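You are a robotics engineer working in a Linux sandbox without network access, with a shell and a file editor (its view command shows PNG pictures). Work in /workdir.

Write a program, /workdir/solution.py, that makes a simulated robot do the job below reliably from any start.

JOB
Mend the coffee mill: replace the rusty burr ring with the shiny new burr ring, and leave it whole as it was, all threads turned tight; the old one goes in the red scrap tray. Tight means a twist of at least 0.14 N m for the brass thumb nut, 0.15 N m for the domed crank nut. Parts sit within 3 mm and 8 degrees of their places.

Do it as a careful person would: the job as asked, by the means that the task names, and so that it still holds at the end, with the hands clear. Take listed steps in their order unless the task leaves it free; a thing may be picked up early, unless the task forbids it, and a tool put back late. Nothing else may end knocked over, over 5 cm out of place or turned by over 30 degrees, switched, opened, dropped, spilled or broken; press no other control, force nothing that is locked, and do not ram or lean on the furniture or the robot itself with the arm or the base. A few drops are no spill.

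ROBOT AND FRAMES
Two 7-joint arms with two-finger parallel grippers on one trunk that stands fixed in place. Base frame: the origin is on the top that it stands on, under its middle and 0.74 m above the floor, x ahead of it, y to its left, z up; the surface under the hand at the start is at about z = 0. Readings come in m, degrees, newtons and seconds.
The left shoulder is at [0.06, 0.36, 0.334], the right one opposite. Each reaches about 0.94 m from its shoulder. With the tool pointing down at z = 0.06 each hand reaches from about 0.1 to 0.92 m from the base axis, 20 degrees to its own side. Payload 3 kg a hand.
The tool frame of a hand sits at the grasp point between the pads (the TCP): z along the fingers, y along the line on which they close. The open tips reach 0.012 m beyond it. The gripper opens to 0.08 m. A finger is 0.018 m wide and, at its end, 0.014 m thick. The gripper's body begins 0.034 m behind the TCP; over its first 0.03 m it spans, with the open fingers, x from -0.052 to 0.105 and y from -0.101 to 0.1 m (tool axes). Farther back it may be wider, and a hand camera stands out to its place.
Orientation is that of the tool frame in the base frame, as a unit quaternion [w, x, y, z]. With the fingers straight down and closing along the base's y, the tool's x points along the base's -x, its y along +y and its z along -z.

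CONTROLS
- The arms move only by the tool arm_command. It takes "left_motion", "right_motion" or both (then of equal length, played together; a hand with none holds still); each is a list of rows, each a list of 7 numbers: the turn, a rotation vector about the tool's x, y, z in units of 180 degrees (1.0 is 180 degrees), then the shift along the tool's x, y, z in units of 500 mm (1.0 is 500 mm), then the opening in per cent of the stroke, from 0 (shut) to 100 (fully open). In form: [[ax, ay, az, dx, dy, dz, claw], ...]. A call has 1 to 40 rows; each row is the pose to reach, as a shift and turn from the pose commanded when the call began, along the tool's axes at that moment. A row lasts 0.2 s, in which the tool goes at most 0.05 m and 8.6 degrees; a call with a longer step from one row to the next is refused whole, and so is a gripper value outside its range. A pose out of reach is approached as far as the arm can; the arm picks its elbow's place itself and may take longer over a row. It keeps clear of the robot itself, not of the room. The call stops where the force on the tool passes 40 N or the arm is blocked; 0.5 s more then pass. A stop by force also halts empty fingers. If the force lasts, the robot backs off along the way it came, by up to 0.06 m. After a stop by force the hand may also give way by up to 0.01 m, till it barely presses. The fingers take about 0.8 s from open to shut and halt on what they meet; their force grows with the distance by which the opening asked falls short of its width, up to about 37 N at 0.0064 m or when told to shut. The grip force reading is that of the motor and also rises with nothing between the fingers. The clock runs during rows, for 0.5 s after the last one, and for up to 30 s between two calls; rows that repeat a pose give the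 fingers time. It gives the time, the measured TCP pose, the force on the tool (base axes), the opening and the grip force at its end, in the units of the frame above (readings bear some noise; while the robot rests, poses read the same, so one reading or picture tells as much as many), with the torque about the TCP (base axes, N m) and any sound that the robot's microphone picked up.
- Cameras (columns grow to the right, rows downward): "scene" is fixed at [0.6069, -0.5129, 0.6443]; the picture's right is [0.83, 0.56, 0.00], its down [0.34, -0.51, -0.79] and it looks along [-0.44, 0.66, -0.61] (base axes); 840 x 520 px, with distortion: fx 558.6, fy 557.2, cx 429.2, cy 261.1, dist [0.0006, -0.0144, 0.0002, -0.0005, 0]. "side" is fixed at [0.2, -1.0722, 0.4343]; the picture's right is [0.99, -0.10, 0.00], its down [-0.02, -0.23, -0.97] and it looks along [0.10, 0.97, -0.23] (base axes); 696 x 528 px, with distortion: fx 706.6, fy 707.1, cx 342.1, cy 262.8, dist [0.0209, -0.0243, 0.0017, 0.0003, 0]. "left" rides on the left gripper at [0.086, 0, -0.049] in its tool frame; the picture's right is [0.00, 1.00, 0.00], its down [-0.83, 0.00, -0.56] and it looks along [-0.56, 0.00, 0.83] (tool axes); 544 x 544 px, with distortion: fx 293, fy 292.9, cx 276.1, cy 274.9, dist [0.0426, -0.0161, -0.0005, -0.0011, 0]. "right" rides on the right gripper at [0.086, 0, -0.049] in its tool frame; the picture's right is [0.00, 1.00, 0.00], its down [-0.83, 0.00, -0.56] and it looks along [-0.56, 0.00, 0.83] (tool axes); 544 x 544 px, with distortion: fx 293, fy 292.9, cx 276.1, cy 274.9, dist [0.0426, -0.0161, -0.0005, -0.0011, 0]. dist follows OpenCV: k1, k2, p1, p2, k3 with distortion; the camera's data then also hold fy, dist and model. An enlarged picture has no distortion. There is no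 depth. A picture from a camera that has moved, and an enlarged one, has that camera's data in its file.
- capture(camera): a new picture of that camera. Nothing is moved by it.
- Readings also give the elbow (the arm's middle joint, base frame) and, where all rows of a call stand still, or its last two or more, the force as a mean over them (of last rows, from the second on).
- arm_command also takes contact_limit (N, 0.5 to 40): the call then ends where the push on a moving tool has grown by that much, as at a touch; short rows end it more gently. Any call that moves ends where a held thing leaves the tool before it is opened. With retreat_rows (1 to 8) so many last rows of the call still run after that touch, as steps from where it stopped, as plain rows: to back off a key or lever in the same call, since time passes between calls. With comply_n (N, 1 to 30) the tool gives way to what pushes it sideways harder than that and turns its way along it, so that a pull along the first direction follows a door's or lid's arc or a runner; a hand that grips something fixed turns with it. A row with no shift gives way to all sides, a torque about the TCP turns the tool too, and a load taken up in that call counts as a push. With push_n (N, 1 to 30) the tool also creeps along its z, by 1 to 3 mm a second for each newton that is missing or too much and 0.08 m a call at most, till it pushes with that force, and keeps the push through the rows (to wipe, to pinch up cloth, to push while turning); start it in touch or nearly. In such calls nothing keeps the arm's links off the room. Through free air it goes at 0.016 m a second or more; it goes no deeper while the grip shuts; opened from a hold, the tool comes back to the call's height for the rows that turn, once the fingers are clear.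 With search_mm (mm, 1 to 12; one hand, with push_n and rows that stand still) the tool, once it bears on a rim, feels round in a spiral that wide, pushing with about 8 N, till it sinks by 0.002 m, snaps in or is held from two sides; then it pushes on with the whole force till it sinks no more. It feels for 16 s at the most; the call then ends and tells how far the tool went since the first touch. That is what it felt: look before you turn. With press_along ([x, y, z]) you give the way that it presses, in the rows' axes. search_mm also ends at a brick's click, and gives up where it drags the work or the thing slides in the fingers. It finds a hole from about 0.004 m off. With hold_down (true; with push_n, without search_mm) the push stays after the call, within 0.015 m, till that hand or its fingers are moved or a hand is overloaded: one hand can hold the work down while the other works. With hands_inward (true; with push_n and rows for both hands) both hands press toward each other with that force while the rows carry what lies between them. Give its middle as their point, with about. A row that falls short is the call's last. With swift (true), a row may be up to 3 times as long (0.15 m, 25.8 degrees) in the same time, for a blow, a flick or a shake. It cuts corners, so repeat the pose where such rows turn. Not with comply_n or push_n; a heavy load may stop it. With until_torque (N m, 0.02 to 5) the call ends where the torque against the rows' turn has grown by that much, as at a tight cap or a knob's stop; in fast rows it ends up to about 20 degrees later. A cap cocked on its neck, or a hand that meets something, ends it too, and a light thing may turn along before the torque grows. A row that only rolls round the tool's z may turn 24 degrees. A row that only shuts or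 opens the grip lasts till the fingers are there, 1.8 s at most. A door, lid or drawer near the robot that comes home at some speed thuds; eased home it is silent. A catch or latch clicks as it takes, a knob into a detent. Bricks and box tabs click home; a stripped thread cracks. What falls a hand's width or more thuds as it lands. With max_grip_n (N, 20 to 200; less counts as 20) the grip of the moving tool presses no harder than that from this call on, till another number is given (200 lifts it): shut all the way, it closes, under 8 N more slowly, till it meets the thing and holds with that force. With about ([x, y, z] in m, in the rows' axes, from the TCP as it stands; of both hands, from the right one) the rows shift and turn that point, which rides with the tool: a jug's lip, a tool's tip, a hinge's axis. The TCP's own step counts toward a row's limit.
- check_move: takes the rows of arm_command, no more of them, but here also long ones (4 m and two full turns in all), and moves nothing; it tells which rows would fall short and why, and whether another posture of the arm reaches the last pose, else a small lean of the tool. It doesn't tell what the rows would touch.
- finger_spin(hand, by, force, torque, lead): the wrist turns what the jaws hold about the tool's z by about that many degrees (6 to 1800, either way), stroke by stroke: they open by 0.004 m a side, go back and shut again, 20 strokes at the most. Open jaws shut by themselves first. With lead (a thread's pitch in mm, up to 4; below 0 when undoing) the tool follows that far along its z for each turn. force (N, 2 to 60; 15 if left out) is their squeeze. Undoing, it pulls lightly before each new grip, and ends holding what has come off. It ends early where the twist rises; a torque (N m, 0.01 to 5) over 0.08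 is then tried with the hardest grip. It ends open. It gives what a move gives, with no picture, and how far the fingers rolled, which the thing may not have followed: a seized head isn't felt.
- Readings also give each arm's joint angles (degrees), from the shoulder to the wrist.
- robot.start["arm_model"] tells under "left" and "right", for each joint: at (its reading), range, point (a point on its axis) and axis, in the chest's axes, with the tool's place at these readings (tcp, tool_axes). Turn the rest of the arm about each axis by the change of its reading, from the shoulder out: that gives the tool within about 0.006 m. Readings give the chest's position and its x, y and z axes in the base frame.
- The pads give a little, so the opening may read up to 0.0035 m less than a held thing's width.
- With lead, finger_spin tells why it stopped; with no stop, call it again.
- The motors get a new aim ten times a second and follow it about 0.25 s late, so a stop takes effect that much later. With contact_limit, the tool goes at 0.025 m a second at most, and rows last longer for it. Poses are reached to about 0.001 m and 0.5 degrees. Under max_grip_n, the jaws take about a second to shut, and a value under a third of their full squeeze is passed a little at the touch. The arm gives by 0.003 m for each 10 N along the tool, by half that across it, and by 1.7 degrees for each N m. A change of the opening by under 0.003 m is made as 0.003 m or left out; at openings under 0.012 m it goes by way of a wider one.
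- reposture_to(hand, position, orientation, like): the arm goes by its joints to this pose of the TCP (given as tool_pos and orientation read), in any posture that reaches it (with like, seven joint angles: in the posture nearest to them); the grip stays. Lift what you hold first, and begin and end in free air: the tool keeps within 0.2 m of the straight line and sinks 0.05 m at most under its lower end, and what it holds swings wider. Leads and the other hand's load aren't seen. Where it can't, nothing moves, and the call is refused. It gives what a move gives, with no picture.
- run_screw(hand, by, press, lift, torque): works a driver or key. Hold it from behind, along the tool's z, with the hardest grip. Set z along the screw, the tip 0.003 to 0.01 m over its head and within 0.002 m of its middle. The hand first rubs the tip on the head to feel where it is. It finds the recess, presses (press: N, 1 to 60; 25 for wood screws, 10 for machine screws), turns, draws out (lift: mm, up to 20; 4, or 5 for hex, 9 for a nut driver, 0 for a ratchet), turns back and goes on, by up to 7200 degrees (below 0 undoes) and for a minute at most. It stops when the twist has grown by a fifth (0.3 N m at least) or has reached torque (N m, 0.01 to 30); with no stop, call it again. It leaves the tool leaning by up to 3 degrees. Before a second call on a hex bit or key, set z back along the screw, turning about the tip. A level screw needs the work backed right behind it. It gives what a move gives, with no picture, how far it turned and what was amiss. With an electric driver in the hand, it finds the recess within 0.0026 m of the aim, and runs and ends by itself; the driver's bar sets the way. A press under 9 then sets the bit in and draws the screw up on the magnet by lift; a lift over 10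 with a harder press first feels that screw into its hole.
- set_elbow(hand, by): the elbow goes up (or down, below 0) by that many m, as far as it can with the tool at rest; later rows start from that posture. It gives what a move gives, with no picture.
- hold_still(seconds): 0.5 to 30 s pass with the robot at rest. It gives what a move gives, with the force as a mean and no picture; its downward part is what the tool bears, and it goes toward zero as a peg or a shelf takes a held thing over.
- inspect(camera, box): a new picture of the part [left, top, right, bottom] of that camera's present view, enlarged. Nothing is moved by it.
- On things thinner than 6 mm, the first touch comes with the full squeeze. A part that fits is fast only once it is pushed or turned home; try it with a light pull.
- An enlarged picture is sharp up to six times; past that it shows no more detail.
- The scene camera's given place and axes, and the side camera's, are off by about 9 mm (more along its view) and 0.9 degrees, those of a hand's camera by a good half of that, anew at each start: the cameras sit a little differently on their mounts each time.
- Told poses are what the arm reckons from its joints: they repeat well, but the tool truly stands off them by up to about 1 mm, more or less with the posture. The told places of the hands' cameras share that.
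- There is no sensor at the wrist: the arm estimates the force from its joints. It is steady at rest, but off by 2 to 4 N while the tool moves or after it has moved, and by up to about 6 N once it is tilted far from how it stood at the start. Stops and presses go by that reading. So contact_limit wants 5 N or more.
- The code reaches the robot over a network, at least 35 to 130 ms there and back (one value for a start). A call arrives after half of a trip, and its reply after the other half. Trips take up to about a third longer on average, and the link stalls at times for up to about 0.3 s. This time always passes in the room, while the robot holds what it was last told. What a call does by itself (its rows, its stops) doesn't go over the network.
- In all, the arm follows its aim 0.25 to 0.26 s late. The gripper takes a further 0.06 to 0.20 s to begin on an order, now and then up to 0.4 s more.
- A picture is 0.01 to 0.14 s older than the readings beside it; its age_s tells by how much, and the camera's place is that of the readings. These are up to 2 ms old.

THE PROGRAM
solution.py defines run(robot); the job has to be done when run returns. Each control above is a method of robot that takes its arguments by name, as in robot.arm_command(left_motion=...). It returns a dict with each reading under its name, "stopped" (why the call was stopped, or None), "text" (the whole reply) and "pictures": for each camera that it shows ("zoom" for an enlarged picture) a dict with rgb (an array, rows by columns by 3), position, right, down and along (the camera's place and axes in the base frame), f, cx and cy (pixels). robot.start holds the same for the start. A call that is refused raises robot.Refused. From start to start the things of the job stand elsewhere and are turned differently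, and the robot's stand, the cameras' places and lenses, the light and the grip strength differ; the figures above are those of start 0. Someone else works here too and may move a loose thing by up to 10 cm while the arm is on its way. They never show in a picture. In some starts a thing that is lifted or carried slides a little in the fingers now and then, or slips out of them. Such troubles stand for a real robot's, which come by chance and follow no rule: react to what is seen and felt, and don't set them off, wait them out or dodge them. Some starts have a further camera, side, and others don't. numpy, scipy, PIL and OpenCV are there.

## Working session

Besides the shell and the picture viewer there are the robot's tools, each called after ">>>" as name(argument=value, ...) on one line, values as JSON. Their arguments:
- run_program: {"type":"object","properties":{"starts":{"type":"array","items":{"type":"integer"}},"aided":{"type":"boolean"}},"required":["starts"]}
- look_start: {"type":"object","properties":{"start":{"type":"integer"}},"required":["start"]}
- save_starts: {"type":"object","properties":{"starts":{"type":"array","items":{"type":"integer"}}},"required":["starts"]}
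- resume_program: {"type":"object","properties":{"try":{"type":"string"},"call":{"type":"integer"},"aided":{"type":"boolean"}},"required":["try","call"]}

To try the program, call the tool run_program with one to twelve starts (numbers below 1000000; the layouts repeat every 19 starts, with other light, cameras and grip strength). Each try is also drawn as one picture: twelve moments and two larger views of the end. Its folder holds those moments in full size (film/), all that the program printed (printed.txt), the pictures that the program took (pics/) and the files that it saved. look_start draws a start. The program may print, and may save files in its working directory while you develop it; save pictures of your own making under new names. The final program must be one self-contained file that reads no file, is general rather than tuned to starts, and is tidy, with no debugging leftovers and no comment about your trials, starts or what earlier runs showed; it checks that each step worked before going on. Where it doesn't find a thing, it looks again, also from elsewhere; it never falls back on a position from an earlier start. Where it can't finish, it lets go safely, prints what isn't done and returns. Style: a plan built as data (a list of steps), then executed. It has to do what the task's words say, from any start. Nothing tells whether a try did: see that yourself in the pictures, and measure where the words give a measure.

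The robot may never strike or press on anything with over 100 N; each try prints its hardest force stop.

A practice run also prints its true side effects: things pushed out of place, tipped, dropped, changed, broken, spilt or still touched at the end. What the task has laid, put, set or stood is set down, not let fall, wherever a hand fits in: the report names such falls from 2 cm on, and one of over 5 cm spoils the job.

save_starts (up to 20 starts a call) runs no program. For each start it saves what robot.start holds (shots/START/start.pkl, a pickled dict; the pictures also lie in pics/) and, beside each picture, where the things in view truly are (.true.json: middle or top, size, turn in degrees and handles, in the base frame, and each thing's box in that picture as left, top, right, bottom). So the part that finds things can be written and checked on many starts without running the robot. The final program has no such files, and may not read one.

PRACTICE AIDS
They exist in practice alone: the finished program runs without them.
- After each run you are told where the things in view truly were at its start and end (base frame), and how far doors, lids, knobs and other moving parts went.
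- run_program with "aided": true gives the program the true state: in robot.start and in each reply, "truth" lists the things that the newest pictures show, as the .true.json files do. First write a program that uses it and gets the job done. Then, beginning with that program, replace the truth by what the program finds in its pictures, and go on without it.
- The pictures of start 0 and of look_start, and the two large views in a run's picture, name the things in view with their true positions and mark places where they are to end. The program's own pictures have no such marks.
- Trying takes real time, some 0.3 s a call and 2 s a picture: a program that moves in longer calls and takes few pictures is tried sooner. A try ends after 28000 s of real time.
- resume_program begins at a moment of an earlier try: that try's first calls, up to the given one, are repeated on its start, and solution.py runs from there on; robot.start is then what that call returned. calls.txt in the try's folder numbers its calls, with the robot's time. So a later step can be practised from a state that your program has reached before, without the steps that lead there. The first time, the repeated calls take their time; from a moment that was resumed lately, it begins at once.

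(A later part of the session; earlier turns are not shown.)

```bash
cd /workdir; for f in dev/mk.sh dev/dbg.py dev/res.py dev/mock.py dev/mockall.sh dev/v.py dev/vlib.py dev/sl.sh dev/brief.sh dev/ed.py; do echo "=== $f"; cat $f; done; ls dev; ls runs | tail -8; ls runs/043
```

```text
=== dev/mk.sh
#!/bin/bash
cd /workdir; cat dev/a[0-9]*_*.py > /tmp/final.py
if [ "$1" = final ]; then cp /tmp/final.py solution.py; else cat /tmp/final.py dev/dbg.py $1 > solution.py; fi; python3 -m py_compile solution.py; wc -l solution.py
=== dev/dbg.py


# ---- debugging wrappers (development only)
import builtins,traceback,pickle,time,functools
_print=builtins.print
def log(*a):
    with open('log.txt','a') as f: _print(*a,file=f)
def print(*a): _print(*a); log('PRINT',*a)
_S=dict(calls=0,t=0,truth={},views=[],depth=0,robot=None,mender=None)
def _p(P): return 'None' if P is None else f'({P.p[0]:.4f},{P.p[1]:.4f},{P.p[2]:.4f}|{P.yaw:.1f},{P.tilt:.1f})'
def _d(P): return f'{(P.p*1000).round(1)}{np.degrees(rotvec(P.R)).round(1)}'
_SH={'coffee mill box':'box','shiny new burr ring':'new','rusty burr ring':'rusty','copper hopper':'hopper','mill crank':'crank','brass thumb nut':'thumb','domed crank nut':'dome','red scrap tray':'tray','leaflet':'leaf'}
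class Spy:
    def __init__(s,r): s._r=r; s.start=_S['start']=r.start; s.Refused=r.Refused
    def __getattr__(s,n):
        f=getattr(s._r,n)
        def g(**k):
            try: r=f(**k)
            except s.Refused as e: log('  REFUSED',n,str(e)[:200]); raise
            _S['calls']+=1; _S['t']=r.get('time',_S['t'])
            if n=='check_move':
                if 'fall short' in r['text']: log('  CHECK',r['text'][:260].replace('\n',' '))
                return r
            ex=' | '.join(l for l in r['text'].split('\n') if not l.startswith(('left_','right_','chest','time','head','stops so far'))).split('joints allow')[0]
            if n!='inspect':
                h='left' if 'left_motion' in k or k.get('hand')=='left' else 'right'; m=k.get(h+'_motion',[])
                log(f"    #{_S['calls']} t{_S['t']} {h[0].upper()}{n[:3]}{len(m)} p{np.round(r[h+'_tool_pos'],4).tolist()} F{r[h+'_ft_force']} Tz{r[h+'_wrist_torque'][2]} w{r[h+'_gripper_width']} g{r[h+'_gripper_force']} J{np.round(r[h+'_joint angles']).astype(int).tolist()}",r['stopped'] or '',ex[:200] if len(ex)>12 else '')
            ch=[]; seen={}
            for x in r.get('truth',[]):
                if x['name'] in _SH:
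                    nm=_SH[x['name']]; seen.setdefault(nm,[]).append((x.get('centre'),x.get('yaw'),x.get('tilt')))
            for nm,v in seen.items():
                if _S['truth'].get(nm)!=v: ch.append(f'{nm}{v}'); _S['truth'][nm]=v
            if ch: log('        T',' '.join(ch))
            return r
        return g
def _wrap(cls,name,pre=None,post=None):
    f=getattr(cls,name)
    @functools.wraps(f)
    def g(s,*a,**k):
        nm=' '.join(x.name for x in a if isinstance(x,Thing))
        if pre: log(f'  {name} {nm}',pre(s,*a,**k) if callable(pre) else '')
        t0=time.process_time(); r=f(s,*a,**k)
        if post: log(f'  ={name} {nm}',post(s,r,*a,**k))
        return r
    setattr(cls,name,g); return g
_look=Arm.look
def look(s,*a,**k):
    v=_look(s,*a,**k); v.no=_S['calls']; _S['views'].append(dict(no=v.no,width=s.width,mount=(s.mount.p,s.mount.R),truth=dict(_S['truth']))); return v
Arm.look=look
_match=match; _M=[]
def match(views,shape,pose,freedom,reach,others=Shape(),mount_play=np.zeros(6)):
    r=_match(views,shape,pose,freedom,reach,others,mount_play); nos=[v.no for v in views]; _S['best']=(nos,max(round(r[1],2),_S['best'][1] if _S.get('best',[0])[0]==nos else 0)); _S['last']=(nos,round(r[1],2)); return r
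def _state():
    m=_S['mender']; return {n:dict(met=t.met,fitted=t.fitted,rise=t.rise,known=t.known,pose=t.pose and (t.pose.p,t.pose.R)) for n,t in m.scene.things.items()}
def _rec(kind,thing,pose,**k):
    m=_S['mender']; _M.append(dict(kind=kind,name=thing.name,views=_S['last'][0],support=_S['last'][1],pose=(pose.p,pose.R),state=_state(),load=m.load and (m.load.part.name,m.load.inside.p,m.load.inside.R),**k))
    return ''
_wrap(Worker,'best_match',post=lambda s,r,t,*a:_rec('best',t,r[0])+f"{_p(r[0])} {_S['last']} was {_p(t.pose)}")
_wrap(Worker,'guesses',post=lambda s,r,t:[_p(x) for x in r])
_wrap(Worker,'calibrate',True,post=lambda s,r:f"{_p(s.scene.mill.pose)} {_d(NOMINAL_MOUNT.inv()@s.arm.mount)} {_S['last']}")
_wrap(Worker,'travel',lambda s,r:f'merit {r.merit:.2f} to {_p(r.path[0])} end {_p(r.path[-1])} q{np.degrees(r.posture).round()}')
_wrap(Mender,'check_load',post=lambda s,r,*a:(_S.update(last=_S['best']) or '')+_rec('hand',s.load.part,s.load.seen)+f"{s.load.part.name} {'fresh' if a else ''} inside {_d(s.load.inside@s.load.grip.hold)} seen {_d(s.load.seen@s.load.grip.hold)} {_S['last']}")
_wrap(Arm,'resists',post=lambda s,r,t:f'{t:.3f} {r}'); _wrap(Worker,'use',lambda s,a:a.side)
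_wrap(Mender,'lower',post=lambda s,r,g:f'err {(((s.arm.pose@s.load.inside).p-g.p)*1000).round(1)} F{s.arm.force} {s.load.part.name}')
_wrap(Mender,'misfit',post=lambda s,r,p,l:f"{_d(r) if isinstance(r,Pose) else r}")
_wrap(Arm,'feel_in',True)
for _n in ('take_off','pick_up','park','insert','unscrew','screw_down','find','recover'): _wrap(Mender,_n,True)
def _step(f,i):
    def g(m,*a):
        _S['mender']=m; _S['step']=i; log(f"STEP {getattr(f,'func',f).__name__} {a[0].name if a else ''} call {_S['calls']} t{_S['t']}")
        pickle.dump(_dump(m),open(f"state_{_S['calls']}.pkl",'wb'))
        return f(m,*a)
    return g
def _dump(m):
    P=lambda x:x and (x.p,x.R)
    return dict(things={n:dict(fitted=t.fitted,rise=t.rise,known=t.known,met=t.met,pose=P(t.pose)) for n,t in m.scene.things.items()},mount=P(m.right.mount),aim=P(m.arm.aim),opening=m.arm.opening,bare=np.packbits(m.bare),
        load=m.load and (m.load.part.name,P(m.load.grip.hold),tuple(m.load.grip[1:]),P(m.load.inside),P(m.load.seen)),step=_S.get('step'),model={k:_S['start'][k] for k in('arm_model','chest position','chest axes')})
PLAN=[(w,_step(f,i),n) for i,(w,f,n) in enumerate(PLAN)]
_run=run
def run(robot):
    try: _run(Spy(robot))
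    except Exception: print('EXC',traceback.format_exc()[-700:])
    if _S['mender']: pickle.dump(_dump(_S['mender']),open(f"state_{_S['calls']}.pkl",'wb'))
    log('END',_S['t'],_S['calls']); pickle.dump(dict(views=_S['views'],matches=_M),open('dbg.pkl','wb'))
=== dev/res.py
import sys,base64,zlib,subprocess
run,call,x=sys.argv[1:4]
blob=base64.b64encode(zlib.compress(open(f'/workdir/runs/{run}/state_{call}.pkl','rb').read())).decode()
src=f'''
import base64,zlib
_STATE=pickle.loads(zlib.decompress(base64.b64decode("{blob}")))
class Resumed:
    def __init__(s,robot):
        s._r=robot; s.start=dict(robot.hold_still(seconds=0.5)); s.start.update(_STATE['model'])
        s.start['pictures']={{h:robot.capture(camera=h)['pictures'][h] for h in ('left','right')}}; s.Refused=robot.Refused
    def __getattr__(s,n): return getattr(s._r,n)
def restore(R):
    m=Mender(R); D=_STATE; P=lambda x:x and Pose(*x)
    for n,t in D['things'].items():
        x=m.scene.things[n]; x.fitted,x.rise,x.known,x.met,x.pose=t['fitted'],t['rise'],t['known'],t['met'],P(t['pose'])
    m.arm.mount=P(D['mount']); m.arm.opening=D['opening']; m.bare=np.unpackbits(D['bare'])[:m.bare.size].reshape(m.bare.shape)>0
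    m.planner.mind(m.idle.chain,m.idle.joints); _S['mender']=m; m.arm.calibrated=True
    if D['load']:
        n,h,g,i,s=D['load']; m.load=Load(m.scene.things[n],Grip(P(h),*g),P(i),P(s))
    return m
def go_on(m,R,first=None,last=None):
    global PLAN,Mender
    PLAN=PLAN[_STATE['step'] if first is None else first:last]; K=Mender
    class Again(K):
        def __new__(c,r): return m
    Mender=Again
    _run(R)
def run(robot):
    R=Spy(Resumed(robot))
    try: main(restore(R),R)
    except Exception: print('EXC',traceback.format_exc()[-900:])
    log('END',_S['t'],_S['calls']); pickle.dump(dict(views=_S['views'],matches=_M),open('dbg.pkl','wb'))
'''+open(x).read()
open('/tmp/extra.py','w').write(src); subprocess.run(['/workdir/dev/mk.sh','/tmp/extra.py'])
=== dev/mock.py
import sys,json,glob,pickle,time,os
os.environ['OMP_NUM_THREADS']='1'; os.environ['OPENBLAS_NUM_THREADS']='1'
exec(open('/workdir/dev/vlib.py').read())
def layout(s):
    T={}
    for f in glob.glob(f'/workdir/shots/{s}/pics/*.true.json'):
        for t in json.load(open(f))['things']: T.setdefault(t['name'],t)
    return {'coffee mill':tpose(T['coffee mill box']),'scrap tray':tpose(T['scrap']),'leaflet':tpose(T['leaflet'])@Pose((0,-0.0965,0)),'new burr ring':tpose(T['shiny new burr ring'])}
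class Mock:
    class Refused(Exception): pass
    def __init__(s,n):
        s.start=pickle.load(open(f'/workdir/shots/{n}/start.pkl','rb')); s.st=dict(s.start); s.t=0; s.W=0.02; s.pics=0
        s.K={h:Chain(s.start,h) for h in('left','right')}; s.q={h:np.radians(s.start[h+'_joint angles'])[None] for h in s.K}
        s.aim={h:Pose(*[x[0] for x in s.K[h].forward(s.q[h])[:2]]) for h in s.K}; s.minslack=99
    def reply(s,h,stop=None):
        P=s.aim[h]; x,y,z,w=Rotation.from_matrix(P.R).as_quat(); s.st.update({h+'_tool_pos':P.p,h+'_orientation':[w,x,y,z],h+'_joint angles':np.degrees(s.q[h][0]),'stopped':None,'text':stop or ''}); return s.st
    def arm_command(s,contact_limit=None,push_n=0,search_mm=0,press_along=0,**k):
        (key,rows),=k.items(); h=key[:-7]; a=s.aim[h]; assert 1<=len(rows)<=40
        for r in rows:
            P=a.nudged(np.r_[np.array(r[3:6])*.5,np.array(r[:3])*np.pi]); d=s.aim[h].inv()@P
            assert np.linalg.norm(d.p)<=0.05 and s.aim[h].angle_to(P)<=(24 if np.abs(np.r_[d.p[:2],d.R[:2,2]]).max()<1e-6 else 8.6),(d.p,s.aim[h].angle_to(P))
            q,ok=s.K[h].solve(P,s.q[h],15)
            if not ok[0]: print('     OUT OF REACH',P.p.round(3),round(P.yaw),np.degrees(s.q[h]).round()); return s.reply(h,'out of reach')
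            s.q[h]=q; s.aim[h]=P; s.t+=0.2; s.st[h+'_gripper_width']=r[6]*0.0008 or s.W
        s.t+=0.6; return s.reply(h)
    def check_move(s,**k): return {'text':''}
    def reposture_to(s,hand,position,orientation,like):
        w,x,y,z=orientation; s.aim[hand]=Pose(position,Rotation.from_quat([x,y,z,w]).as_matrix()); s.q[hand]=np.radians(like)[None]; s.t+=3.5; return s.reply(hand)
    def inspect(s,camera,box):
        assert min(box)>=0 and max(box)<=544; s.pics+=1
        c=s.aim[camera]@NOMINAL_MOUNT
        return {'pictures':{'zoom':dict(rgb=np.full((544,544,3),150,np.uint8),f=293,cx=272,cy=272,position=c.p,right=c.R[:,0],down=c.R[:,1],along=c.R[:,2])}}
def trial(n,L,verbose=False):
    R=Mock(n); g=globals(); merits=[]; parks=[]; rooms=[]
    def fake(views,shape,pose,*a,**k):
        for v in views: v.mount=Pose(NOMINAL_MOUNT.p,NOMINAL_MOUNT.R)
        return pose,0.7
    g['match']=fake
    Worker.guesses=lambda s,t:[L[t.name]]
    Worker.best_match=lambda s,t,v,gs,r:(gs[0],0.7)
    def close_on(s,part,grip,pose): R.W=grip.width; return _close(s,part,grip,pose)
    def travel(s,route):
        merits.append((round(float(route.merit),2),s.arm.side[0]+' '+cur[0]))
        if verbose: print('    ',s.arm.side[0],cur[0],round(route.merit,2),route.path[-1].p.round(3),round(route.path[-1].yaw),np.degrees(route.posture).round())
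        return _travel(s,route)
    def swing(s,goal,j):
        if s is M.arm: rooms.append((round(float(M.planner.swing_room(s.joints,j,M.balls(),M.scene.bulk())),3),round(float(M.planner.swing_room(s.joints,j,M.balls(),Shape())),3),cur[0]))
        return _swing(s,goal,j)
    Mender.close_on=close_on; Worker.travel=travel; Arm.swing=swing
    Arm.resists=lambda s,t:True
    yaws=iter([0,-9,3,-3,0]*3); Mender.misfit=lambda s,p,l:(_misfit(s,p,l),standing(0*UP,next(yaws) if p.name=='crank' else 0))[1]
    M=Mender(R); cur=['']; t0=time.time()
    for words,action,name in PLAN:
        cur[0]=f'{words.split()[0]} {name}'
        try: action(M,*[M.scene.things[name]] if name else [])
        except Trouble as e: print('FAIL',n,cur[0],e); break
        if name and action is Mender.lay_aside: parks.append(M.scene.things[name].pose.p[:2].round(2).tolist())
        if not name: M.bare&=(PLAN_GRID[...,0]<0.67)&(PLAN_GRID[...,1]>-0.52)
    print(n,f'sim {R.t:.0f}s cpu {time.time()-t0:.0f}s pics {R.pics} swings {len(merits)} left {sum(m[1][0]=="l" for m in merits)}',sorted(merits)[:3],min(rooms),flush=True); return M
_misfit=Mender.misfit; _close=Mender.close_on; _travel=Worker.travel; _swing=Arm.swing
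if __name__=='__main__':
    for n in map(int,sys.argv[1].split(',')): trial(n,layout(n),len(sys.argv)>2)
=== dev/mockall.sh
cd /workdir; (python3 dev/mock.py 0,1,2,3,4,5,6,7,8,9 > /tmp/m1.txt 2>&1 &  python3 dev/mock.py 10,11,12,13,14,15,16,17,18 > /tmp/m2.txt 2>&1; wait); cat /tmp/m1.txt /tmp/m2.txt | cut -c1-260
=== dev/v.py
import sys
exec(open('/workdir/dev/vlib.py').read())
run=sys.argv[1]; D,view=load_run('/workdir/runs/'+run); ims=[]
for no in map(int,sys.argv[2].split(',')):
    v=view(no); m=[m for m in D['matches'] if no in m['views']]
    if not m: ims.append(overlay(v,[],1.0)); continue
    m=m[-1]; S=scene_of(m); t=S.things[m['name']]
    P=v.tool@Pose(*m['pose']) if m['kind']=='hand' else Pose(*m['pose'])
    im=overlay(v,[S.shape(t).placed(P)],1.0); cv2.putText(im,f"{no} {m['name']} {m['support']}",(5,20),0,0.6,(0,255,255),2); ims.append(im)
sheet(ims,min(3,len(ims)))
=== dev/vlib.py
import glob,json,pickle,time,os
for _f in sorted(glob.glob('/workdir/dev/a[0-9]_*.py')): exec(compile(open(_f).read(),_f,'exec'))
def load_views(f,tags=None):
    out=[]
    for v in pickle.load(open(f,'rb')):
        if tags and v['tag'] not in tags: continue
        p=dict(v['pic'])
        if 'dist' in p:
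            p['rgb']=cv2.undistort(p['rgb'],np.array([[p['f'],0,p['cx']],[0,p['fy'],p['cy']],[0,0,1]]),np.array(p['dist']))
        w=View(p,finger_shape(v['width']),NOMINAL_MOUNT); w.tag=v['tag']; w.truth=v.get('truth',[]); out.append(w)
    return out
def png_view(f,width,mount=NOMINAL_MOUNT):
    p=json.load(open(f.replace('.png','.json'))); p['rgb']=cv2.imread(f)[...,::-1].copy()
    if 'dist' in p: p['rgb']=cv2.undistort(p['rgb'],np.array([[p['f'],0,p['cx']],[0,p['fy'],p['cy']],[0,0,1]]),np.array(p['dist']))
    return View(p,finger_shape(width),mount)
def overlay(view,shapes,scale=1.5,gamma=0.7):
    im=cv2.resize((255*(view.image/255)**gamma).astype(np.uint8)[...,::-1],None,fx=scale,fy=scale,interpolation=cv2.INTER_CUBIC).copy()
    allS=sum(shapes,Shape())
    for s in shapes:
        pts,_=view.outline(s,allS,spacing=4)
        for u in view.pixels(pts): cv2.circle(im,(int(round(((u[0]+.5)*scale-.5)*16)),int(round(((u[1]+.5)*scale-.5)*16))),12,(0,255,0),-1,cv2.LINE_AA,4)
    return im
def sheet(ims,cols,f='/tmp/m.png'):
    ims=list(ims)+[np.zeros_like(ims[0])]*(-len(ims)%cols)
    cv2.imwrite(f,np.vstack([np.hstack(ims[i:i+cols]) for i in range(0,len(ims),cols)]))
def ortho(view,pose,half,n=700,grid=0.005,gamma=0.7):
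    g=(np.arange(n)-n/2)*2*half/n; X,Y=np.meshgrid(g,-g); P=pose.out(np.stack([X,Y,0*X],-1))
    im=cv2.remap((255*(view.image/255)**gamma).astype(np.uint8)[...,::-1],view.pixels(P).astype(np.float32),None,cv2.INTER_CUBIC).copy()
    k=int(half/grid)
    for i in range(-k,k+1):
        u=int(round(n/2+i*grid*n/2/half))
        for j in range(-k,k+1): cv2.circle(im,(u,int(round(n/2+j*grid*n/2/half))),2 if i*j==0 else 1,(0,255,0),-1)
        if i%2==0: cv2.putText(im,f'{i*grid*1000:.0f}',(u-8,12),0,0.4,(255,255,0),1)
    return im
def mill_truth(views):
    for v in views:
        for t in v.truth:
            if t['name']=='coffee mill box': return standing(vec(*t['centre'][:2]),t['yaw'])
def mdesc(m):
    d=NOMINAL_MOUNT.inv()@m; return f'{(d.p*1000).round(2)} {np.degrees(rotvec(d.R)).round(2)}'
def whole():
    return BOX+HOPPER.placed(standing(0.09*UP,45))+THUMB_NUT.at(*STUDS[0][:2],0.095)+THUMB_NUT.at(*STUDS[1][:2],0.095)+CRANK.at(0,0,0.147)+DOME_NUT.at(0,0,0.161)
def truth_of(run):
    T={}
    for v in pickle.load(open(f'{run}/views.pkl','rb')):
        for t in v['truth']: T[t['name']]=t
    s=run.split('start')[1]
    for f in glob.glob(f'/workdir/shots/{s}/pics/*.true.json'):
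        for t in json.load(open(f))['things']: T.setdefault(t['name'],t)
    return T
def tpose(t): return standing(vec(*(t.get('centre') or t['top'])[:2]),t['yaw'])
def load_run(run):
    D=pickle.load(open(f'{run}/dbg.pkl','rb')); V={v['no']:v for v in D['views']}
    def view(no):
        v=V[no]; w=png_view(sorted(glob.glob(f'{run}/pics/*_zoom.png'),key=lambda f:int(f.split('/')[-1].split('_')[0]))[list(V).index(no)],v['width'],Pose(*v['mount'])); w.truth=v['truth']; w.no=no; return w
    return D,view
def scene_of(m):
    S=Scene()
    for n,t in m['state'].items():
        x=S.things[n]; x.fitted,x.rise,x.known=t['fitted'],t['rise'],t['known']; x.pose=t['pose'] and Pose(*t['pose'])
    return S
=== dev/sl.sh
sed -E 's/ (new|hopper|rusty|tray|leaf)\[\(\[[^]]*\][^]]*\]//g; s/ thumb\[\(\[[^]]*\][^]]*\][^]]*\]//; s/ J\[[^]]*\]//' | grep -v "^ *T$" | cut -c1-170
=== dev/brief.sh
grep -v "^ *#.* [RL]\(arm\|rep\)[0-9]* p.*g[0-9.]* J[^a-z]*$" | sed -E 's/ J\[[^]]*\]//; s/; the commanded pose.*//; s/ (tray|leaf)\[\(\[[^]]*\][^]]*\]//g' | grep -v "^ *T$" | cut -c1-${1:-200}
=== dev/ed.py
def sub(f,a,b):
    f='/workdir/dev/'+f if '/' not in f else f
    s=open(f).read(); assert s.count(a)==1,(f,a,s.count(a)); open(f,'w').write(s.replace(a,b))
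a1_frames.py
a2_shapes.py
a3_sight.py
a4_search.py
a5_reach.py
a6_arm.py
a7_things.py
a8_worker.py
a9_mender.py
ana.py
brief.sh
dbg.py
ed.py
lib0.py
mk.sh
mkx.sh
mock.py
mockall.sh
mont.py
p1_geom.py
p2_arm.py
planmap.py
reachscan.py
res.py
sl.sh
slides.py
tw.py
v.py
vlib.py
x_lib.py
x_s3.py
043_start49
043_start50
043_start53
043_start55
043_start60
043_start62
043_start67
044_start53ls: cannot access 'runs/043': No such file or directory
```

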